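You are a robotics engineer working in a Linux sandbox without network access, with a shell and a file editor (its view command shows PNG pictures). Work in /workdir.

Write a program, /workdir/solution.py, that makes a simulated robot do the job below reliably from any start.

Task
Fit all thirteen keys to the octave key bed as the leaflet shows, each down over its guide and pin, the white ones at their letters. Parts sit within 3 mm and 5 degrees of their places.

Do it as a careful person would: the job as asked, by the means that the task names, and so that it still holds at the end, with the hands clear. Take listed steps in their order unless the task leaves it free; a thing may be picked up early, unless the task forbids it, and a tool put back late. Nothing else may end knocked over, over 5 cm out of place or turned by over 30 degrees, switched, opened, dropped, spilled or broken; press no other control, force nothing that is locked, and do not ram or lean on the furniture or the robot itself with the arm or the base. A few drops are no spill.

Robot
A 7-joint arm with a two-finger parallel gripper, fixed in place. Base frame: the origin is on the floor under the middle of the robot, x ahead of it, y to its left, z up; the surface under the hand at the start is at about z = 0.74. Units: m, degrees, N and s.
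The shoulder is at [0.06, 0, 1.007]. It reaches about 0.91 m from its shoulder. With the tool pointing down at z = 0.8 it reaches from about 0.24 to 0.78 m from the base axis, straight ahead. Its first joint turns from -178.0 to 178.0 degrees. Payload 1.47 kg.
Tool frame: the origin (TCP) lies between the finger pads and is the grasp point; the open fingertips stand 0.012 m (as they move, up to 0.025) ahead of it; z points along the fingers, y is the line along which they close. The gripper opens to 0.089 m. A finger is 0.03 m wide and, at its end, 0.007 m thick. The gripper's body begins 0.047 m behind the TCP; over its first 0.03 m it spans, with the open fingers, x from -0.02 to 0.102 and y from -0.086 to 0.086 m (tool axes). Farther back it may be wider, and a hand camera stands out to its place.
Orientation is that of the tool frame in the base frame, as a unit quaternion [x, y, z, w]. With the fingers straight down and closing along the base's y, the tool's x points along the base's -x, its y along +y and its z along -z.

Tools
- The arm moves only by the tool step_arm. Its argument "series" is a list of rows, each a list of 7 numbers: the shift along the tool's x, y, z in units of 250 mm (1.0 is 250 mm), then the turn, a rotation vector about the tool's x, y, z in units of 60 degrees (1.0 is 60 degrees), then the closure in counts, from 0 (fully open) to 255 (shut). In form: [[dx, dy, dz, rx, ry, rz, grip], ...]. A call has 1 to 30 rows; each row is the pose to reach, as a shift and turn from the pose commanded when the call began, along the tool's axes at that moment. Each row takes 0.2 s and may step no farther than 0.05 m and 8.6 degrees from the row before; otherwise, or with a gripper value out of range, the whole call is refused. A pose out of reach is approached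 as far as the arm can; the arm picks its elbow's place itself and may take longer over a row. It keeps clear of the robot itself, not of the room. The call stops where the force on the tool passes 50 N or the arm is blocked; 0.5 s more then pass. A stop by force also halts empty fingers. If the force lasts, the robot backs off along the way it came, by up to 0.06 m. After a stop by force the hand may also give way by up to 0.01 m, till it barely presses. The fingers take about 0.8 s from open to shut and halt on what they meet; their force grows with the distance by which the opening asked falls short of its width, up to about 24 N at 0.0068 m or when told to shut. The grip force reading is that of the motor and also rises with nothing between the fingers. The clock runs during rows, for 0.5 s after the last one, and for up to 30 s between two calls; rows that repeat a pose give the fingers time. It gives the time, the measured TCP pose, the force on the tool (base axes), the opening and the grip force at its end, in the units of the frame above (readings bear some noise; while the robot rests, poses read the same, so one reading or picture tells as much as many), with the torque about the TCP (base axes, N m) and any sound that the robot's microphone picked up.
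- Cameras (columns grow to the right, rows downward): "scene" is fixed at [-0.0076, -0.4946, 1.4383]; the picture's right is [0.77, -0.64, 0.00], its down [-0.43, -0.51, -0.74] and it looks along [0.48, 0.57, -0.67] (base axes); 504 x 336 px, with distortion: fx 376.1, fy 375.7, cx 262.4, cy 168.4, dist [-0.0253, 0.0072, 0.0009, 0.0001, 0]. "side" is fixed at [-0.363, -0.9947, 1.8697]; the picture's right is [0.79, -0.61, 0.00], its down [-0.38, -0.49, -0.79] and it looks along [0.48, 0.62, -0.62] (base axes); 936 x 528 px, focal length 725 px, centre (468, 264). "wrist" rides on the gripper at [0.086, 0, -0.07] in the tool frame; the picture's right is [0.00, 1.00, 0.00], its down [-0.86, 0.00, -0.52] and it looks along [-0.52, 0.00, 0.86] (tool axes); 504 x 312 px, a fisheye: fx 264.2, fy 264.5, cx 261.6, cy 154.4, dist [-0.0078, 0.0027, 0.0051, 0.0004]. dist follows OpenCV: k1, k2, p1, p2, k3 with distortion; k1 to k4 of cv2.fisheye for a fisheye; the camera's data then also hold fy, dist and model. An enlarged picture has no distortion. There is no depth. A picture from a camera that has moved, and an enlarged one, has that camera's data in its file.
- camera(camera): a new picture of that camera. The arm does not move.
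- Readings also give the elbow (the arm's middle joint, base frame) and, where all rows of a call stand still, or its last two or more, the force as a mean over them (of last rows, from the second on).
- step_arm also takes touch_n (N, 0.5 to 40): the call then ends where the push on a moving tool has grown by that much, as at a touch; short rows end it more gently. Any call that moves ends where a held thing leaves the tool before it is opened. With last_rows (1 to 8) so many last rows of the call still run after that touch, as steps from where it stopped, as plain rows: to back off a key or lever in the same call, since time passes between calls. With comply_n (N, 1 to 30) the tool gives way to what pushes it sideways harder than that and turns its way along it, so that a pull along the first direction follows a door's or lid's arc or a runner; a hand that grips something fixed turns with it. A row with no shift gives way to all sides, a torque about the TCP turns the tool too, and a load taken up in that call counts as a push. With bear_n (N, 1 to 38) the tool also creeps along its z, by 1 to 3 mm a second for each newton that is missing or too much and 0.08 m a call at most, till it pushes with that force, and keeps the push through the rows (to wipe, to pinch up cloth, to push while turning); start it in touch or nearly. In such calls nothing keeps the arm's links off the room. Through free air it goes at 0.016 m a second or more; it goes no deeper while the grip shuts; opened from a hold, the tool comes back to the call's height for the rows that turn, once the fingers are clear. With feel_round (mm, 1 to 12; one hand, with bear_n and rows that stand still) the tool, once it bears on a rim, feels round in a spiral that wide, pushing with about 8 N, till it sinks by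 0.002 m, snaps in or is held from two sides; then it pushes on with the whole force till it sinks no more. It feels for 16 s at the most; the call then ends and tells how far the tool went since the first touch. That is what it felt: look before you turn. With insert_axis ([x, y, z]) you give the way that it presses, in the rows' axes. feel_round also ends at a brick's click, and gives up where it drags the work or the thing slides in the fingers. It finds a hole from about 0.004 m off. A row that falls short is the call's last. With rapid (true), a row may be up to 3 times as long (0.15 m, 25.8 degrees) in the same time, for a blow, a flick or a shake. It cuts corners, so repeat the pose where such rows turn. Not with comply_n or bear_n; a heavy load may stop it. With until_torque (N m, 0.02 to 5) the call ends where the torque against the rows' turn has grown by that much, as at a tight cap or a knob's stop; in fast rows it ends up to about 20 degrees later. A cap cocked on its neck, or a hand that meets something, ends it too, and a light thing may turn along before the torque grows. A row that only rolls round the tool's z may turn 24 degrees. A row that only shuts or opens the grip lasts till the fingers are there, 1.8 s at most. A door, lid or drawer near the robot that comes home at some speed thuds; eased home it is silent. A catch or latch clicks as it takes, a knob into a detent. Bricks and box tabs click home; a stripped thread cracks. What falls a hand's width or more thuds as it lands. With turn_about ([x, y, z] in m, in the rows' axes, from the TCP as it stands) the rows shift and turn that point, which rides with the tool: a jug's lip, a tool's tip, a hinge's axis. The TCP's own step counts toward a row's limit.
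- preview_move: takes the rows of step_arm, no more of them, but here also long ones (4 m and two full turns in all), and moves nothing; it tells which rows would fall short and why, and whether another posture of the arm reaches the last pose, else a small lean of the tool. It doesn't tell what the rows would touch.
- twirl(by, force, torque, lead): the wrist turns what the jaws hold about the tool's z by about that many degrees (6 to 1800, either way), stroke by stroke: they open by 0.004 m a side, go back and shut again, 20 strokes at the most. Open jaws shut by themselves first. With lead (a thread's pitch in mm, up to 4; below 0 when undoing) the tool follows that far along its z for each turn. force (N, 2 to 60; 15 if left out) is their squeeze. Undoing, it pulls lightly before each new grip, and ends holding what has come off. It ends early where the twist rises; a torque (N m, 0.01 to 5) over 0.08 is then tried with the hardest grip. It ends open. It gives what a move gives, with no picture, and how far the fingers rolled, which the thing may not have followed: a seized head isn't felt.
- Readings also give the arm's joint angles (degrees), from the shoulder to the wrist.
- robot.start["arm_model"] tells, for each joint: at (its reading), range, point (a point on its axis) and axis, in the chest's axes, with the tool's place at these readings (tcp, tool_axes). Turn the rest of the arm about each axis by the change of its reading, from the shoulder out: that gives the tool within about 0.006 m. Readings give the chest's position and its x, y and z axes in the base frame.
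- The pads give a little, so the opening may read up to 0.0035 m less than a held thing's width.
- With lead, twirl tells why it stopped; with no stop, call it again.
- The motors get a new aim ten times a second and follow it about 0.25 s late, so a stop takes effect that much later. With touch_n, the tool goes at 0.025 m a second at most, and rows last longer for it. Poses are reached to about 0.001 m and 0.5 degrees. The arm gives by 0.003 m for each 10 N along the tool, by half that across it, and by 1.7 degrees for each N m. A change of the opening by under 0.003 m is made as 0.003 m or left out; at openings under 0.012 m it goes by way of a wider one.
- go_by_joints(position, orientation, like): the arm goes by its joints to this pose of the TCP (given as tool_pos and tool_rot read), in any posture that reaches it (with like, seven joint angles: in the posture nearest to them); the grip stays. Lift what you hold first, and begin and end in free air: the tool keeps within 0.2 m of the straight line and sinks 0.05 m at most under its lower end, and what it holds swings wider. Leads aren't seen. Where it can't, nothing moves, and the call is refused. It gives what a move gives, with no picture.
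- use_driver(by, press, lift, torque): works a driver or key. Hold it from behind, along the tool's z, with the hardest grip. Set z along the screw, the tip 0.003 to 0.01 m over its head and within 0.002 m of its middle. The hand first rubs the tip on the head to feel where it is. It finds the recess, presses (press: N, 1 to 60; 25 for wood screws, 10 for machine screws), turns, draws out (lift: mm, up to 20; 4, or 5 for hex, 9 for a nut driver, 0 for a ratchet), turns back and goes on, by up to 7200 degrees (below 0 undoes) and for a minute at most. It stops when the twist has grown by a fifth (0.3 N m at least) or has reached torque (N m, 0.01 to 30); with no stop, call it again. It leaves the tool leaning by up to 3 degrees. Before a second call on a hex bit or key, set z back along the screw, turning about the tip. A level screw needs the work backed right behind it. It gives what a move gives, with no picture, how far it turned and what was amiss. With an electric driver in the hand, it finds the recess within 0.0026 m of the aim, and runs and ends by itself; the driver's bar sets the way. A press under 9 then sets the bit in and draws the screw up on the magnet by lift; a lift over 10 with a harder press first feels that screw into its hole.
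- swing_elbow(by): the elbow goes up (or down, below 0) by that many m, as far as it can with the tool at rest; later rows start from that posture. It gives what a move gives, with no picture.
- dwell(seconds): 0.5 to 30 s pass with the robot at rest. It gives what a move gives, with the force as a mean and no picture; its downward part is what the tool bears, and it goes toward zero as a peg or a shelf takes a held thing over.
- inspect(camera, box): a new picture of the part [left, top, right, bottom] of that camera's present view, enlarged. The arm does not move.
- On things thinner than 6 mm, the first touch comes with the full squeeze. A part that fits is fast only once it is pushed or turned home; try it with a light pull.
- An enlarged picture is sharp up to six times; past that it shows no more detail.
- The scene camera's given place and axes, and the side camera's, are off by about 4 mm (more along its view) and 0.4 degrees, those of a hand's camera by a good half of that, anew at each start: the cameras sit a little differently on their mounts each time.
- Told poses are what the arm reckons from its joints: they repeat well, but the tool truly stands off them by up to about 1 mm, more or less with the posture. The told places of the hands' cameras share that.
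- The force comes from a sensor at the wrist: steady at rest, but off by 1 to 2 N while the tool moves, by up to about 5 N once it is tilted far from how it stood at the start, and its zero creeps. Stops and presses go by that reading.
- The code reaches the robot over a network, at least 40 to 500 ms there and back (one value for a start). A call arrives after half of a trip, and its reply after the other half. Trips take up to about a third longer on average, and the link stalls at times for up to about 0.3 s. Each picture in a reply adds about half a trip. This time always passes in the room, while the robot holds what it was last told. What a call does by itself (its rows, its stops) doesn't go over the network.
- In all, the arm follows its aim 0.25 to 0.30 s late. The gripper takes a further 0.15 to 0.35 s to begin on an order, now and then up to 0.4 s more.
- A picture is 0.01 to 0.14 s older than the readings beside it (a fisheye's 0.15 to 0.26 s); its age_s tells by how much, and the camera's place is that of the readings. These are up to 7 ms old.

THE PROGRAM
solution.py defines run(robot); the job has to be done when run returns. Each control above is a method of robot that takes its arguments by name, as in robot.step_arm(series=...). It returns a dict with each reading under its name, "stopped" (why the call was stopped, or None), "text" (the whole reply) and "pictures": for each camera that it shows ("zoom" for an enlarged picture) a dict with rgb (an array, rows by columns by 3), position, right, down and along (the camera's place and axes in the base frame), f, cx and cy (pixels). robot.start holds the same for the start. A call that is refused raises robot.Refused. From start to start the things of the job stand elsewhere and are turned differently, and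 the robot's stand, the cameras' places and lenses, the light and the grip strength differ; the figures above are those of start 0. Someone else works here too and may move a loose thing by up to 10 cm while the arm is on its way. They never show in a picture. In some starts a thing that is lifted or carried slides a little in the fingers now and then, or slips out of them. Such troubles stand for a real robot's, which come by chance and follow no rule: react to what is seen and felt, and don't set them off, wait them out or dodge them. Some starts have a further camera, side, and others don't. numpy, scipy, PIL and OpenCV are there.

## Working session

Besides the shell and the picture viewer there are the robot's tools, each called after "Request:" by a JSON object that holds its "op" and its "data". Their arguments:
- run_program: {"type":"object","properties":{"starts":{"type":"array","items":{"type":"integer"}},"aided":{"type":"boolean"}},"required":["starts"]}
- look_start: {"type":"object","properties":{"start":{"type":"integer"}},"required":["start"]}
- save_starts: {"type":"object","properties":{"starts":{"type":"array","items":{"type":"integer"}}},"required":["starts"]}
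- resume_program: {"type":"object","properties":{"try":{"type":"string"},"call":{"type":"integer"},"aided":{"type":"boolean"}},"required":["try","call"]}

Start 0 reads:
t: 0.0
tool_pos: [0.4246, -0.1365, 1.0905]
tool_rot: [0.0, 1.0, 0.0, 0.0]
contact_force: [0.0, 0.0, 0.0]
ft_torque: [0.0, 0.0, 0.0]
opening: 0.0887
gripper_force: 0.0
joint angles: [-40.5, -18.0, 16.6, 114.1, 5.1, 83.2, 154.7]
elbow: [0.0372, 0.0388, 1.301]
chest position: [-0.0, -0.0001, 1.0068]
chest axes: [[1.0, -0.0002, 0.0], [0.0002, 1.0, 0.0], [0.0, 0.0, 1.0]]
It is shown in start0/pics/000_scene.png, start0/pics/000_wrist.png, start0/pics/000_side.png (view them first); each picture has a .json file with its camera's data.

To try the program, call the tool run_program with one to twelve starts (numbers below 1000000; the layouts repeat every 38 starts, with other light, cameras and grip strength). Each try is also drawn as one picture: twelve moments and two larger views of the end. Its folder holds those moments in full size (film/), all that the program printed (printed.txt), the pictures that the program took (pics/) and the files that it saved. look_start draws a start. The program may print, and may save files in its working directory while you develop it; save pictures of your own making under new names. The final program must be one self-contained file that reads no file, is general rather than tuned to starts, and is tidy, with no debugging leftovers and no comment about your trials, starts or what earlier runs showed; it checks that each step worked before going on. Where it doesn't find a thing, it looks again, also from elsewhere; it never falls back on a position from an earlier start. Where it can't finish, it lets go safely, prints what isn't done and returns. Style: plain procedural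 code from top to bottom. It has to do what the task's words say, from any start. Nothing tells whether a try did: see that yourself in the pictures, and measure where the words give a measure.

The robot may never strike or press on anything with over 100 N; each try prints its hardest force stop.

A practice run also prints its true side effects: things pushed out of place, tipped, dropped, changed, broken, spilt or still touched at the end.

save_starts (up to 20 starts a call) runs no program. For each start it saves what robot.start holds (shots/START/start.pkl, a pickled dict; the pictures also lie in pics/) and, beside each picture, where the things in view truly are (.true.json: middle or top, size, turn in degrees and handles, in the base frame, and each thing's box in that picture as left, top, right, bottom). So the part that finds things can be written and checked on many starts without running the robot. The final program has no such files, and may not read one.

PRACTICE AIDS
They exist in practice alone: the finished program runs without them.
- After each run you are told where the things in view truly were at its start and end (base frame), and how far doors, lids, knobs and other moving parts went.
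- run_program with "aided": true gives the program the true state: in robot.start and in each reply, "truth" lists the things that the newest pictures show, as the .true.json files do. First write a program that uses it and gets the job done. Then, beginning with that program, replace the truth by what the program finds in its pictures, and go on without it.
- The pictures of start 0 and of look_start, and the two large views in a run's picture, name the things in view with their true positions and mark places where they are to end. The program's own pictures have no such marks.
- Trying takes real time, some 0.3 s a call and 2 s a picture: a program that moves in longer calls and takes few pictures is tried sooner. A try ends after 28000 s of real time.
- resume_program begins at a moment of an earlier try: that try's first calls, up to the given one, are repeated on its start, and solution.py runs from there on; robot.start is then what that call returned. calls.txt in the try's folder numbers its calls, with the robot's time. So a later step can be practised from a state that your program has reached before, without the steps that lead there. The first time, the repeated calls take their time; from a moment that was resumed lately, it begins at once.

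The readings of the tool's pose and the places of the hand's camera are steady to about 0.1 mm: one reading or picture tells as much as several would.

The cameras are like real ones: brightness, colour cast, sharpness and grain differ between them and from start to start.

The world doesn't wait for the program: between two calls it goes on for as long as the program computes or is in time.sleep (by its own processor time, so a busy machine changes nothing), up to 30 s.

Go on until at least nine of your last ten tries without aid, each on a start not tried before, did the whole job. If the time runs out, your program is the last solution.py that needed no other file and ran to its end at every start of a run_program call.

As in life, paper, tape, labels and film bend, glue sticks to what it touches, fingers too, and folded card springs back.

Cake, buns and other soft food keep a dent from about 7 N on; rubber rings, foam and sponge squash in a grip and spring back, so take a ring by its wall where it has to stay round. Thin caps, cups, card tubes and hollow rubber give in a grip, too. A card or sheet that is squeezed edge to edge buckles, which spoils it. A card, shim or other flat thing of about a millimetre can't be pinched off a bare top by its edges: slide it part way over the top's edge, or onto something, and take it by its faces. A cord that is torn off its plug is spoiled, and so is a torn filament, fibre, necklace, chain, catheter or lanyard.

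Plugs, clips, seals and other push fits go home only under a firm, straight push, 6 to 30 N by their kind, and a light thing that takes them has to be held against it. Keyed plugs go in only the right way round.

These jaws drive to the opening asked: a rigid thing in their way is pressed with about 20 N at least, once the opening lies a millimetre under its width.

```bash
cd /workdir; ls -laR . | head -50; cat start0/pics/*.json; nproc; python3 -c "import cv2, scipy, numpy; print(cv2.__version__, scipy.__version__, numpy.__version__)"
```

```text
.:
total 16
drwxr-xr-x  4 agent agent 4096 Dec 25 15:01 .
drwxr-xr-x 22 root  root  4096 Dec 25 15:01 ..
drwxr-xr-x  2 agent agent 4096 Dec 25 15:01 pics
drwxr-xr-x  3 agent agent 4096 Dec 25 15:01 start0

./pics:
total 8
drwxr-xr-x 2 agent agent 4096 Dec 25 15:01 .
drwxr-xr-x 4 agent agent 4096 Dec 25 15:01 ..

./start0:
total 12
drwxr-xr-x 3 agent agent 4096 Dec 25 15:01 .
drwxr-xr-x 4 agent agent 4096 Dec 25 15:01 ..
drwxr-xr-x 2 agent agent 4096 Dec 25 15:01 pics

./start0/pics:
total 1224
drwxr-xr-x 2 agent agent   4096 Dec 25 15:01 .
drwxr-xr-x 3 agent agent   4096 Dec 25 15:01 ..
-rw-r--r-- 1 agent agent    277 Jan  1  1970 000_scene.json
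-rw-r--r-- 1 agent agent 275114 Jan  1  1970 000_scene.png
-rw-r--r-- 1 agent agent    199 Jan  1  1970 000_side.json
-rw-r--r-- 1 agent agent 703585 Jan  1  1970 000_side.png
-rw-r--r-- 1 agent agent    269 Jan  1  1970 000_wrist.json
-rw-r--r-- 1 agent agent 249505 Jan  1  1970 000_wrist.png
{"position": [-0.0076, -0.4946, 1.4383], "right": [0.7658, -0.643, 0.0], "down": [-0.4292, -0.5111, -0.7447], "along": [0.4789, 0.5703, -0.6674], "f": 376.1, "cx": 262.4, "cy": 168.4, "fy": 375.7, "dist": [-0.0253, 0.0072, 0.0009, 0.0001, 0], "model": "radial", "age_s": 0.107}{"position": [-0.363, -0.9947, 1.8697], "right": [0.7896, -0.6136, 0.0], "down": [-0.3789, -0.4876, -0.7866], "along": [0.4826, 0.6211, -0.6175], "f": 725.3, "cx": 468.0, "cy": 264.0, "age_s": 0.105}{"position": [0.3387, -0.1362, 1.1602], "right": [0.0005, 1.0, -0.0011], "down": [0.856, 0.0001, 0.517], "along": [0.517, -0.0012, -0.856], "f": 264.2, "cx": 261.6, "cy": 154.4, "fy": 264.5, "dist": [-0.0078, 0.0027, 0.0051, 0.0004], "model": "fisheye", "age_s": 0.213}2
4.12.0 1.16.1 2.3.5
```

View /workdir/start0/pics/000_scene.png

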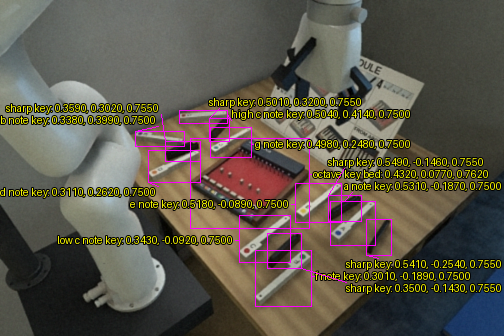

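View /workdir/start0/pics/000_wrist.png

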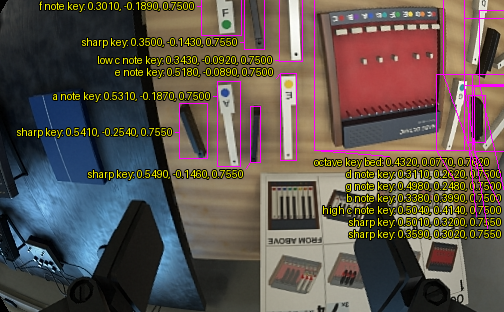

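View /workdir/start0/pics/000_side.png

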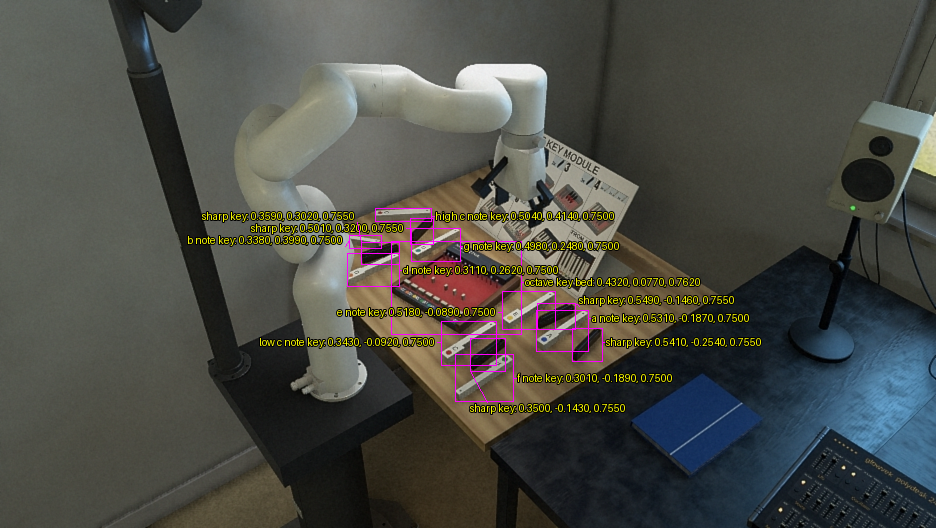

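Request:
{"op": "save_starts", "data": {"starts": [0,1,2,3,4,5,6,7,8,9,10,11,12,13,14,15,16,17,18,19]}}

```text
shots/0: start.pkl, pics/000_scene.true.json, pics/000_wrist.true.json, pics/000_side.true.json
shots/1: start.pkl, pics/000_scene.true.json, pics/000_wrist.true.json, pics/000_side.true.json
shots/2: start.pkl, pics/000_scene.true.json, pics/000_wrist.true.json, pics/000_side.true.json
shots/3: start.pkl, pics/000_scene.true.json, pics/000_wrist.true.json, pics/000_side.true.json
shots/4: start.pkl, pics/000_scene.true.json, pics/000_wrist.true.json, pics/000_side.true.json
shots/5: start.pkl, pics/000_scene.true.json, pics/000_wrist.true.json, pics/000_side.true.json
shots/6: start.pkl, pics/000_scene.true.json, pics/000_wrist.true.json, pics/000_side.true.json
shots/7: start.pkl, pics/000_scene.true.json, pics/000_wrist.true.json, pics/000_side.true.json
shots/8: start.pkl, pics/000_scene.true.json, pics/000_wrist.true.json, pics/000_side.true.json
shots/9: start.pkl, pics/000_scene.true.json, pics/000_wrist.true.json, pics/000_side.true.json
shots/10: start.pkl, pics/000_scene.true.json, pics/000_wrist.true.json, pics/000_side.true.json
shots/11: start.pkl, pics/000_scene.true.json, pics/000_wrist.true.json, pics/000_side.true.json
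shots/12: start.pkl, pics/000_scene.true.json, pics/000_wrist.true.json, pics/000_side.true.json
shots/13: start.pkl, pics/000_scene.true.json, pics/000_wrist.true.json, pics/000_side.true.json
shots/14: start.pkl, pics/000_scene.true.json, pics/000_wrist.true.json, pics/000_side.true.json
shots/15: start.pkl, pics/000_scene.true.json, pics/000_wrist.true.json, pics/000_side.true.json
shots/16: start.pkl, pics/000_scene.true.json, pics/000_wrist.true.json, pics/000_side.true.json
shots/17: start.pkl, pics/000_scene.true.json, pics/000_wrist.true.json, pics/000_side.true.json
shots/18: start.pkl, pics/000_scene.true.json, pics/000_wrist.true.json, pics/000_side.true.json
shots/19: start.pkl, pics/000_scene.true.json, pics/000_wrist.true.json, pics/000_side.true.json
```

Request:
{"op": "look_start", "data": {"start": 1}}

```text
t: 0.0
tool_pos: [0.4714, 0.2516, 0.9901]
tool_rot: [-0.001, 1.0, -0.001, 0.0]
contact_force: [0.0, 0.0, 0.0]
ft_torque: [0.0, 0.0, 0.0]
opening: 0.0888
gripper_force: 0.0
joint angles: [22.6, 1.6, 9.0, 111.2, -0.4, 67.2, -148.3]
elbow: [0.1121, 0.0311, 1.2979]
chest position: [0.0001, -0.0001, 1.0069]
chest axes: [[1.0, 0.0, 0.0], [0.0, 1.0, 0.0], [0.0, 0.0, 1.0]]
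pictures: runs/002_start1/pics/000_scene.png, runs/002_start1/pics/000_wrist.png, runs/002_start1/pics/000_side.png
```

```bash
cd /workdir; ls shots/0 shots/0/pics; cat shots/0/pics/000_scene.true.json; echo; python3 -c "
import pickle
d=pickle.load(open('shots/0/start.pkl','rb'))
for k,v in d.items():
    if k!='pictures': print(k,':',v)
for k,v in d['pictures'].items():
    print(k,{a:(b if a!='rgb' else b.shape) for a,b in v.items()})
"
```

```text
shots/0:
pics
start.pkl

shots/0/pics:
000_scene.json
000_scene.png
000_scene.true.json
000_side.json
000_side.png
000_side.true.json
000_wrist.json
000_wrist.png
000_wrist.true.json
{"time_s": 0.0, "things": [{"name": "octave key bed", "centre": [0.432, 0.077, 0.762], "size": [0.219, 0.223, 0.045], "yaw": -79.0, "tilt": 0, "foot_top_z": [0.74, 0.785], "box": [190, 138, 309, 228]}, {"name": "low c note key", "centre": [0.343, -0.092, 0.75], "size": [0.023, 0.15, 0.02], "yaw": -86.0, "tilt": 0, "foot_top_z": [0.74, 0.76], "box": [239, 215, 290, 262]}, {"name": "d note key", "centre": [0.311, 0.262, 0.75], "size": [0.023, 0.15, 0.02], "yaw": -90.0, "tilt": 0, "foot_top_z": [0.74, 0.76], "box": [148, 150, 200, 182]}, {"name": "e note key", "centre": [0.518, -0.089, 0.75], "size": [0.023, 0.15, 0.02], "yaw": -86.0, "tilt": 0, "foot_top_z": [0.74, 0.76], "box": [295, 183, 341, 222]}, {"name": "f note key", "centre": [0.301, -0.189, 0.75], "size": [0.023, 0.15, 0.02], "yaw": 93.0, "tilt": 0, "foot_top_z": [0.74, 0.76], "box": [255, 250, 311, 306]}, {"name": "g note key", "centre": [0.498, 0.248, 0.75], "size": [0.023, 0.15, 0.02], "yaw": -85.0, "tilt": 0, "foot_top_z": [0.74, 0.76], "box": [210, 127, 251, 157]}, {"name": "a note key", "centre": [0.531, -0.187, 0.75], "size": [0.023, 0.15, 0.02], "yaw": -86.0, "tilt": 0, "foot_top_z":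 [0.74, 0.76], "box": [330, 201, 375, 245]}, {"name": "b note key", "centre": [0.338, 0.399, 0.75], "size": [0.023, 0.15, 0.02], "yaw": -142.0, "tilt": 0, "foot_top_z": [0.74, 0.76], "box": [135, 131, 184, 146]}, {"name": "high c note key", "centre": [0.504, 0.414, 0.75], "size": [0.023, 0.15, 0.02], "yaw": -122.0, "tilt": 0, "foot_top_z": [0.74, 0.76], "box": [179, 110, 227, 123]}, {"name": "sharp key", "centre": [0.501, 0.32, 0.755], "size": [0.012, 0.101, 0.031], "yaw": -65.0, "tilt": 0, "foot_top_z": [0.74, 0.771], "box": [209, 118, 229, 141]}, {"name": "sharp key", "centre": [0.359, 0.302, 0.755], "size": [0.012, 0.101, 0.031], "yaw": -97.0, "tilt": 0, "foot_top_z": [0.74, 0.771], "box": [165, 141, 200, 161]}, {"name": "sharp key", "centre": [0.549, -0.146, 0.755], "size": [0.012, 0.101, 0.031], "yaw": -94.0, "tilt": 0, "foot_top_z": [0.74, 0.771], "box": [328, 195, 361, 221]}, {"name": "sharp key", "centre": [0.541, -0.254, 0.755], "size": [0.012, 0.101, 0.031], "yaw": -77.0, "tilt": 0, "foot_top_z": [0.74, 0.771], "box": [366, 219, 391, 255]}, {"name": "sharp key", "centre": [0.35, -0.143, 0.755], "size": [0.012, 0.101, 0.031], "yaw": -82.0, "tilt": 0, "foot_top_z": [0.74, 0.771], "box": [267, 233, 301, 268]}]}
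stopped : None
text : t: 0.0
tool_pos: [0.4246, -0.1365, 1.0905]
tool_rot: [0.0, 1.0, 0.0, 0.0]
contact_force: [0.0, 0.0, 0.0]
ft_torque: [0.0, 0.0, 0.0]
opening: 0.0887
gripper_force: 0.0
joint angles: [-40.5, -18.0, 16.6, 114.1, 5.1, 83.2, 154.7]
elbow: [0.0372, 0.0388, 1.301]
chest position: [-0.0, -0.0001, 1.0068]
chest axes: [[1.0, -0.0002, 0.0], [0.0002, 1.0, 0.0], [0.0, 0.0, 1.0]]
t : 0.0
tool_pos : [0.4246, -0.1365, 1.0905]
tool_rot : [0.0, 1.0, 0.0, 0.0]
contact_force : [0.0, 0.0, 0.0]
ft_torque : [0.0, 0.0, 0.0]
opening : 0.0887
gripper_force : 0.0
joint angles : [-40.5, -18.0, 16.6, 114.1, 5.1, 83.2, 154.7]
elbow : [0.0372, 0.0388, 1.301]
chest position : [-0.0, -0.0001, 1.0068]
chest axes : [[1.0, -0.0002, 0.0], [0.0002, 1.0, 0.0], [0.0, 0.0, 1.0]]
arm_model : {'at': [-40.49, -17.99, 16.58, 114.11, 5.11, 83.2, 154.71], 'range': [[-175.0, 175.0], [-116.0, 118.0], [-175.0, 175.0], [-3.0, 181.0], [-175.0, 175.0], [-95.0, 178.0], [-175.0, 175.0]], 'point': [[0.06, 0.0, 0.0], [0.06, 0.0, 0.0], [-0.0088, 0.0588, 0.2787], [0.0373, 0.0391, 0.2942], [0.356, -0.1038, 0.3304], [0.356, -0.1038, 0.3304], [0.4247, -0.1362, 0.2334]], 'axis': [[0.0, 0.0, 1.0], [0.6493, 0.7606, 0.0], [-0.235, 0.2006, 0.9511], [0.4158, 0.9052, -0.0882], [0.8979, -0.424, -0.1182], [0.427, 0.9042, 0.0003], [0.0002, 0.0002, -1.0]], 'slides': [False, False, False, False, False, False, False], 'tcp': [0.4248, -0.1362, 0.0836], 'tool_axes': [[-1.0, -0.0002, -0.0002], [-0.0002, 1.0, 0.0002], [0.0002, 0.0002, -1.0]]}
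scene {'position': array([-0.0076, -0.4946,  1.4383]), 'right': array([ 0.7658, -0.643 ,  0.    ]), 'down': array([-0.4292, -0.5111, -0.7447]), 'along': array([ 0.4789,  0.5703, -0.6674]), 'f': 376.1, 'cx': 262.4, 'cy': 168.4, 'fy': 375.7, 'dist': array([-0.0253,  0.0072,  0.0009,  0.0001,  0.    ]), 'model': 'radial', 'age_s': 0.107, 'rgb': (336, 504, 3)}
wrist {'position': array([ 0.3387, -0.1362,  1.1602]), 'right': array([ 5.0e-04,  1.0e+00, -1.1e-03]), 'down': array([8.56e-01, 1.00e-04, 5.17e-01]), 'along': array([ 0.517 , -0.0012, -0.856 ]), 'f': 264.2, 'cx': 261.6, 'cy': 154.4, 'fy': 264.5, 'dist': array([-0.0078,  0.0027,  0.0051,  0.0004]), 'model': 'fisheye', 'age_s': 0.213, 'rgb': (312, 504, 3)}
side {'position': array([-0.363 , -0.9947,  1.8697]), 'right': array([ 0.7896, -0.6136,  0.    ]), 'down': array([-0.3789, -0.4876, -0.7866]), 'along': array([ 0.4826,  0.6211, -0.6175]), 'f': 725.3, 'cx': 468.0, 'cy': 264.0, 'age_s': 0.105, 'rgb': (528, 936, 3)}
```

View /workdir/runs/002_start1/pics/000_side.png

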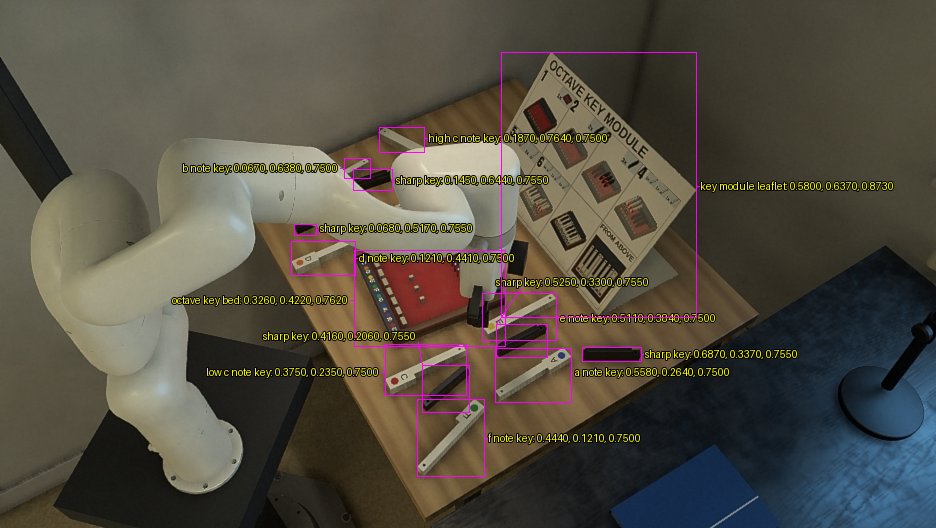

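Request:
{"op": "save_starts", "data": {"starts": [20,21,22,23,24,25,26,27,28,29,30,31,32,33,34,35,36,37]}}

```text
shots/20: start.pkl, pics/000_scene.true.json, pics/000_wrist.true.json, pics/000_side.true.json
shots/21: start.pkl, pics/000_scene.true.json, pics/000_wrist.true.json, pics/000_side.true.json
shots/22: start.pkl, pics/000_scene.true.json, pics/000_wrist.true.json, pics/000_side.true.json
shots/23: start.pkl, pics/000_scene.true.json, pics/000_wrist.true.json, pics/000_side.true.json
shots/24: start.pkl, pics/000_scene.true.json, pics/000_wrist.true.json, pics/000_side.true.json
shots/25: start.pkl, pics/000_scene.true.json, pics/000_wrist.true.json, pics/000_side.true.json
shots/26: start.pkl, pics/000_scene.true.json, pics/000_wrist.true.json, pics/000_side.true.json
shots/27: start.pkl, pics/000_scene.true.json, pics/000_wrist.true.json, pics/000_side.true.json
shots/28: start.pkl, pics/000_scene.true.json, pics/000_wrist.true.json, pics/000_side.true.json
shots/29: start.pkl, pics/000_scene.true.json, pics/000_wrist.true.json, pics/000_side.true.json
shots/30: start.pkl, pics/000_scene.true.json, pics/000_wrist.true.json, pics/000_side.true.json
shots/31: start.pkl, pics/000_scene.true.json, pics/000_wrist.true.json, pics/000_side.true.json
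shots/32: start.pkl, pics/000_scene.true.json, pics/000_wrist.true.json, pics/000_side.true.json
shots/33: start.pkl, pics/000_scene.true.json, pics/000_wrist.true.json, pics/000_side.true.json
shots/34: start.pkl, pics/000_scene.true.json, pics/000_wrist.true.json, pics/000_side.true.json
shots/35: start.pkl, pics/000_scene.true.json, pics/000_wrist.true.json, pics/000_side.true.json
shots/36: start.pkl, pics/000_scene.true.json, pics/000_wrist.true.json, pics/000_side.true.json
shots/37: start.pkl, pics/000_scene.true.json, pics/000_wrist.true.json, pics/000_side.true.json
```

```bash
cd /workdir; cat > /tmp/a.py <<'E'
import pickle, json, glob, numpy as np
for s in range(38):
    d=pickle.load(open(f'shots/{s}/start.pkl','rb'))
    th={}
    allth=[]
    for c in d['pictures']:
        t=json.load(open(f'shots/{s}/pics/000_{c}.true.json'))['things']
        for x in t:
            k=(x['name'],tuple(x['centre']))
            th[k]=x
    bed=[x for x in th.values() if x['name']=='octave key bed'][0]
    lf=[x for x in th.values() if 'leaflet' in x['name']]
    print(s,len(th),'tool',d['tool_pos'],d['tool_rot'],'bed',bed['centre'],bed['size'],bed['yaw'],'leaf',[(l['centre'],l['size'],l['yaw']) for l in lf], d['pictures']['scene']['position'], d['pictures']['scene']['rgb'].shape, round(d['pictures']['wrist']['f']), d['pictures']['wrist']['rgb'].shape, d['chest position'])
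E
python3 /tmp/a.py
```

```text
0 14 tool [0.4246, -0.1365, 1.0905] [0.0, 1.0, 0.0, 0.0] bed [0.432, 0.077, 0.762] [0.219, 0.223, 0.045] -79.0 leaf [] [-0.0076 -0.4946  1.4383] (336, 504, 3) 264 (312, 504, 3) [-0.0, -0.0001, 1.0068]
1 15 tool [0.4714, 0.2516, 0.9901] [-0.001, 1.0, -0.001, 0.0] bed [0.326, 0.422, 0.762] [0.219, 0.223, 0.045] -52.0 leaf [([0.58, 0.637, 0.873], [0.42, 0.193, 0.265], -46.0)] [1.1523 0.4017 1.8783] (336, 504, 3) 264 (312, 504, 3) [0.0001, -0.0001, 1.0069]
2 14 tool [0.4779, 0.0636, 0.9993] [0.0, 1.0, -0.001, 0.001] bed [0.43, 0.409, 0.762] [0.219, 0.223, 0.045] 139.0 leaf [] [ 0.6676 -0.0659  1.6115] (336, 504, 3) 264 (312, 504, 3) [0.0001, 0.0001, 1.0069]
3 14 tool [0.4502, -0.0081, 0.9953] [0.001, 1.0, 0.002, 0.0] bed [0.311, 0.434, 0.762] [0.219, 0.223, 0.045] -47.0 leaf [] [0.8962 0.247  1.6188] (336, 504, 3) 264 (312, 504, 3) [0.0, 0.0001, 1.0069]
4 14 tool [0.4164, 0.2015, 1.0707] [0.0, 1.0, 0.0, 0.0] bed [0.415, 0.412, 0.762] [0.219, 0.223, 0.045] -51.0 leaf [] [ 0.6999 -0.8079  1.966 ] (336, 504, 3) 264 (312, 504, 3) [0.0001, 0.0, 1.0071]
5 15 tool [0.4545, 0.087, 1.0041] [0.001, 1.0, 0.0, 0.0] bed [0.498, 0.022, 0.762] [0.219, 0.223, 0.045] -88.0 leaf [([0.812, 0.014, 0.873], [0.42, 0.193, 0.265], -81.0)] [ 0.2276 -0.6189  1.4656] (336, 504, 3) 264 (312, 504, 3) [-0.0, 0.0001, 1.0071]
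6 14 tool [0.3341, -0.2542, 1.0027] [0.0, 1.0, -0.001, 0.0] bed [0.456, 0.022, 0.762] [0.219, 0.223, 0.045] -10.0 leaf [] [ 1.0567 -0.2782  1.5792] (336, 504, 3) 264 (312, 504, 3) [0.0001, 0.0, 1.0069]
7 14 tool [0.087, 0.4666, 1.0316] [0.0, 1.0, 0.0, 0.0] bed [0.339, 0.405, 0.762] [0.219, 0.223, 0.045] -41.0 leaf [] [ 0.4916 -0.4749  1.8346] (336, 504, 3) 264 (312, 504, 3) [-0.0, -0.0002, 1.0069]
8 14 tool [0.4391, 0.0003, 0.989] [-0.001, 1.0, -0.002, 0.0] bed [0.355, 0.482, 0.762] [0.219, 0.223, 0.045] 130.0 leaf [] [ 0.6968 -0.2038  1.4466] (336, 504, 3) 264 (312, 504, 3) [-0.0, -0.0, 1.007]
9 14 tool [0.1117, 0.4417, 1.074] [-0.001, 1.0, 0.0, 0.0] bed [0.377, 0.47, 0.762] [0.219, 0.223, 0.045] 134.0 leaf [] [ 0.5744 -0.066   1.6004] (336, 504, 3) 264 (312, 504, 3) [0.0001, 0.0001, 1.0069]
10 15 tool [0.4544, -0.086, 1.0656] [0.0, 1.0, 0.001, 0.001] bed [0.465, 0.028, 0.762] [0.219, 0.223, 0.045] -87.0 leaf [([0.765, 0.076, 0.873], [0.42, 0.193, 0.265], -96.0)] [ 0.9043 -0.3492  1.6325] (336, 504, 3) 264 (312, 504, 3) [-0.0, 0.0002, 1.0071]
11 15 tool [0.4394, -0.1481, 1.0081] [-0.001, 1.0, -0.001, 0.0] bed [0.42, -0.07, 0.762] [0.219, 0.223, 0.045] -86.0 leaf [([0.767, -0.043, 0.873], [0.42, 0.193, 0.265], -88.0)] [-0.4312 -1.0198  1.967 ] (336, 504, 3) 264 (312, 504, 3) [0.0, -0.0001, 1.007]
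12 14 tool [0.0976, 0.3623, 1.0683] [-0.001, 1.0, 0.0, 0.0] bed [0.352, 0.456, 0.762] [0.219, 0.223, 0.045] 132.0 leaf [] [ 0.5017 -0.2799  1.4506] (336, 504, 3) 264 (312, 504, 3) [0.0001, 0.0, 1.007]
13 15 tool [0.4612, 0.0381, 0.9885] [0.001, 1.0, -0.001, 0.0] bed [0.517, -0.032, 0.762] [0.219, 0.223, 0.045] -92.0 leaf [([0.83, -0.032, 0.873], [0.42, 0.193, 0.265], -94.0)] [1.0238 0.2756 1.5931] (336, 504, 3) 264 (312, 504, 3) [-0.0001, 0.0002, 1.0069]
14 14 tool [0.084, 0.5254, 1.041] [0.0, 1.0, 0.0, 0.0] bed [0.307, 0.518, 0.762] [0.219, 0.223, 0.045] -43.0 leaf [] [ 0.3776 -0.239   1.4382] (336, 504, 3) 264 (312, 504, 3) [-0.0001, 0.0001, 1.007]
15 16 tool [0.3895, -0.2804, 1.0833] [0.0, 1.0, 0.0, 0.0] bed [0.536, 0.127, 0.762] [0.219, 0.223, 0.045] -84.0 leaf [] [ 1.125  -0.0182  1.5863] (336, 504, 3) 264 (312, 504, 3) [-0.0003, -0.0, 1.0071]
16 15 tool [0.4429, -0.204, 0.9943] [0.0, 1.0, 0.0, 0.0] bed [0.493, 0.034, 0.762] [0.219, 0.223, 0.045] -1.0 leaf [([0.763, 0.024, 0.873], [0.42, 0.193, 0.265], -101.0)] [-0.1551 -0.3815  1.4792] (336, 504, 3) 264 (312, 504, 3) [-0.0, -0.0001, 1.0071]
17 14 tool [0.1366, 0.5125, 1.0515] [0.0, 1.0, 0.0, 0.0] bed [0.375, 0.469, 0.762] [0.219, 0.223, 0.045] 134.0 leaf [] [ 0.2894 -0.1433  1.567 ] (336, 504, 3) 264 (312, 504, 3) [-0.0001, -0.0002, 1.0069]
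18 15 tool [0.496, -0.1965, 1.0188] [0.0, 1.0, 0.0, 0.0] bed [0.547, -0.008, 0.762] [0.219, 0.223, 0.045] 7.0 leaf [([0.82, -0.009, 0.873], [0.42, 0.193, 0.265], -98.0)] [ 0.9983 -0.146   1.6442] (336, 504, 3) 264 (312, 504, 3) [-0.0001, -0.0, 1.0072]
19 14 tool [0.463, 0.2125, 1.0644] [0.002, 1.0, 0.0, 0.001] bed [0.49, 0.078, 0.762] [0.219, 0.223, 0.045] -95.0 leaf [] [-0.0188 -0.4423  1.4619] (336, 504, 3) 264 (312, 504, 3) [-0.0, -0.0001, 1.0069]
20 14 tool [0.1919, -0.3438, 1.0659] [0.0, 1.0, 0.0, 0.001] bed [0.472, -0.056, 0.762] [0.219, 0.223, 0.045] -85.0 leaf [] [ 0.2179 -0.6514  1.5813] (336, 504, 3) 264 (312, 504, 3) [0.0, -0.0001, 1.007]
21 16 tool [0.3745, -0.2807, 0.9929] [0.0, 1.0, 0.0, 0.0] bed [0.404, 0.096, 0.762] [0.219, 0.223, 0.045] 178.0 leaf [] [-0.1467 -0.4514  1.4187] (336, 504, 3) 264 (312, 504, 3) [-0.0002, 0.0, 1.0071]
22 14 tool [0.291, -0.2379, 1.0054] [0.0, 1.0, 0.0, 0.0] bed [0.449, 0.09, 0.762] [0.219, 0.223, 0.045] -84.0 leaf [] [ 1.1067 -0.1862  1.4651] (336, 504, 3) 264 (312, 504, 3) [0.0, 0.0001, 1.007]
23 14 tool [0.4635, -0.0257, 1.002] [0.0, 1.0, 0.0, 0.0] bed [0.386, 0.453, 0.762] [0.219, 0.223, 0.045] -42.0 leaf [] [ 0.5915 -0.2024  1.5425] (336, 504, 3) 264 (312, 504, 3) [0.0001, 0.0001, 1.0071]
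24 14 tool [0.4006, 0.0363, 1.0857] [0.0, 1.0, 0.001, 0.001] bed [0.339, 0.458, 0.762] [0.219, 0.223, 0.045] 44.0 leaf [] [0.8877 0.63   1.654 ] (336, 504, 3) 264 (312, 504, 3) [-0.0001, 0.0001, 1.007]
25 14 tool [0.4535, -0.0952, 1.0169] [-0.001, 1.0, 0.0, 0.0] bed [0.436, 0.37, 0.762] [0.219, 0.223, 0.045] -41.0 leaf [] [0.909  0.6869 1.5107] (336, 504, 3) 264 (312, 504, 3) [-0.0002, 0.0001, 1.007]
26 14 tool [0.2393, -0.2691, 1.0673] [0.002, 1.0, 0.0, 0.002] bed [0.369, 0.068, 0.762] [0.219, 0.223, 0.045] -85.0 leaf [] [1.0737 0.0941 1.523 ] (336, 504, 3) 264 (312, 504, 3) [0.0, 0.0001, 1.007]
27 16 tool [0.3837, -0.3414, 0.9966] [-0.001, 1.0, 0.0, 0.0] bed [0.467, -0.023, 0.762] [0.219, 0.223, 0.045] -2.0 leaf [] [ 1.0226 -0.0482  1.6197] (336, 504, 3) 264 (312, 504, 3) [-0.0001, -0.0001, 1.0069]
28 15 tool [0.219, 0.4707, 0.9929] [0.0, 1.0, -0.001, 0.0] bed [0.3, 0.478, 0.762] [0.219, 0.223, 0.045] -47.0 leaf [([0.55, 0.696, 0.873], [0.42, 0.193, 0.265], -44.0)] [ 0.541  -0.3051  1.8476] (336, 504, 3) 264 (312, 504, 3) [-0.0001, 0.0, 1.0071]
29 14 tool [0.4586, 0.0637, 1.0419] [0.0, 1.0, 0.0, 0.0] bed [0.403, 0.515, 0.762] [0.219, 0.223, 0.045] -38.0 leaf [] [ 0.5793 -0.3298  1.8518] (336, 504, 3) 264 (312, 504, 3) [-0.0002, -0.0001, 1.0071]
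30 14 tool [0.4544, 0.088, 1.0002] [0.0, 1.0, 0.0, 0.0] bed [0.405, 0.384, 0.762] [0.219, 0.223, 0.045] -45.0 leaf [] [1.1646 0.1958 1.3688] (336, 504, 3) 264 (312, 504, 3) [-0.0002, -0.0001, 1.0069]
31 14 tool [0.3881, 0.0504, 1.0779] [0.0, 1.0, 0.001, 0.0] bed [0.388, 0.441, 0.762] [0.219, 0.223, 0.045] -47.0 leaf [] [ 0.6944 -0.1393  1.5087] (336, 504, 3) 264 (312, 504, 3) [-0.0002, 0.0002, 1.0069]
32 15 tool [0.4507, -0.1074, 0.9919] [-0.001, 1.0, 0.0, 0.0] bed [0.453, 0.098, 0.762] [0.219, 0.223, 0.045] 84.0 leaf [([0.777, 0.156, 0.873], [0.42, 0.193, 0.265], -97.0)] [ 1.0895 -0.0563  1.5229] (336, 504, 3) 264 (312, 504, 3) [-0.0001, 0.0002, 1.0071]
33 14 tool [0.4178, -0.3327, 1.041] [0.0, 1.0, -0.001, 0.0] bed [0.468, -0.059, 0.762] [0.219, 0.223, 0.045] -96.0 leaf [] [0.9206 0.1925 1.6563] (336, 504, 3) 264 (312, 504, 3) [-0.0001, 0.0, 1.007]
34 14 tool [-0.0086, 0.4362, 1.0899] [0.003, 1.0, 0.001, -0.002] bed [0.4, 0.506, 0.762] [0.219, 0.223, 0.045] -44.0 leaf [] [ 0.6785 -0.2006  1.3904] (336, 504, 3) 264 (312, 504, 3) [0.0001, 0.0001, 1.0071]
35 14 tool [0.3912, 0.023, 1.0656] [0.0, 1.0, 0.0, 0.0] bed [0.462, 0.152, 0.762] [0.219, 0.223, 0.045] -90.0 leaf [] [1.083  0.1342 1.645 ] (336, 504, 3) 264 (312, 504, 3) [-0.0001, 0.0001, 1.007]
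36 15 tool [0.3708, 0.3545, 1.0436] [-0.001, 1.0, 0.0, 0.0] bed [0.445, 0.418, 0.762] [0.219, 0.223, 0.045] -43.0 leaf [([0.709, 0.556, 0.873], [0.42, 0.193, 0.265], -40.0)] [ 0.6424 -0.3469  1.3812] (336, 504, 3) 264 (312, 504, 3) [-0.0001, -0.0001, 1.0071]
37 15 tool [0.447, 0.2923, 1.0336] [0.0, 1.0, 0.0, 0.0] bed [0.435, 0.157, 0.762] [0.219, 0.223, 0.045] 1.0 leaf [([0.764, 0.054, 0.873], [0.42, 0.193, 0.265], -92.0)] [ 0.0748 -0.4582  1.5041] (336, 504, 3) 264 (312, 504, 3) [0.0, -0.0, 1.007]
```

```bash
cd /workdir; mkdir -p tmp; cat > /tmp/b.py <<'E'
import pickle, json, glob, numpy as np, cv2
for c,n in (('scene',0),('wrist',1)):
  for g in range(0,38,12):
    ims=[]
    for s in range(g,g+12):
        if s<38:
            d=pickle.load(open(f'shots/{s}/start.pkl','rb'))
            im=cv2.resize(d['pictures'][c]['rgb'][:,:,::-1],(504,336)).copy()
            cv2.putText(im,str(s),(5,20),0,0.7,(0,255,255),2)
        else: im=np.zeros((336,504,3),np.uint8)
        ims.append(im)
    M=np.vstack([np.hstack(ims[i:i+4]) for i in range(0,12,4)])
    cv2.imwrite(f'tmp/{c}_{g}.png',M)
E
python3 /tmp/b.py
```

```text
(no output)
```

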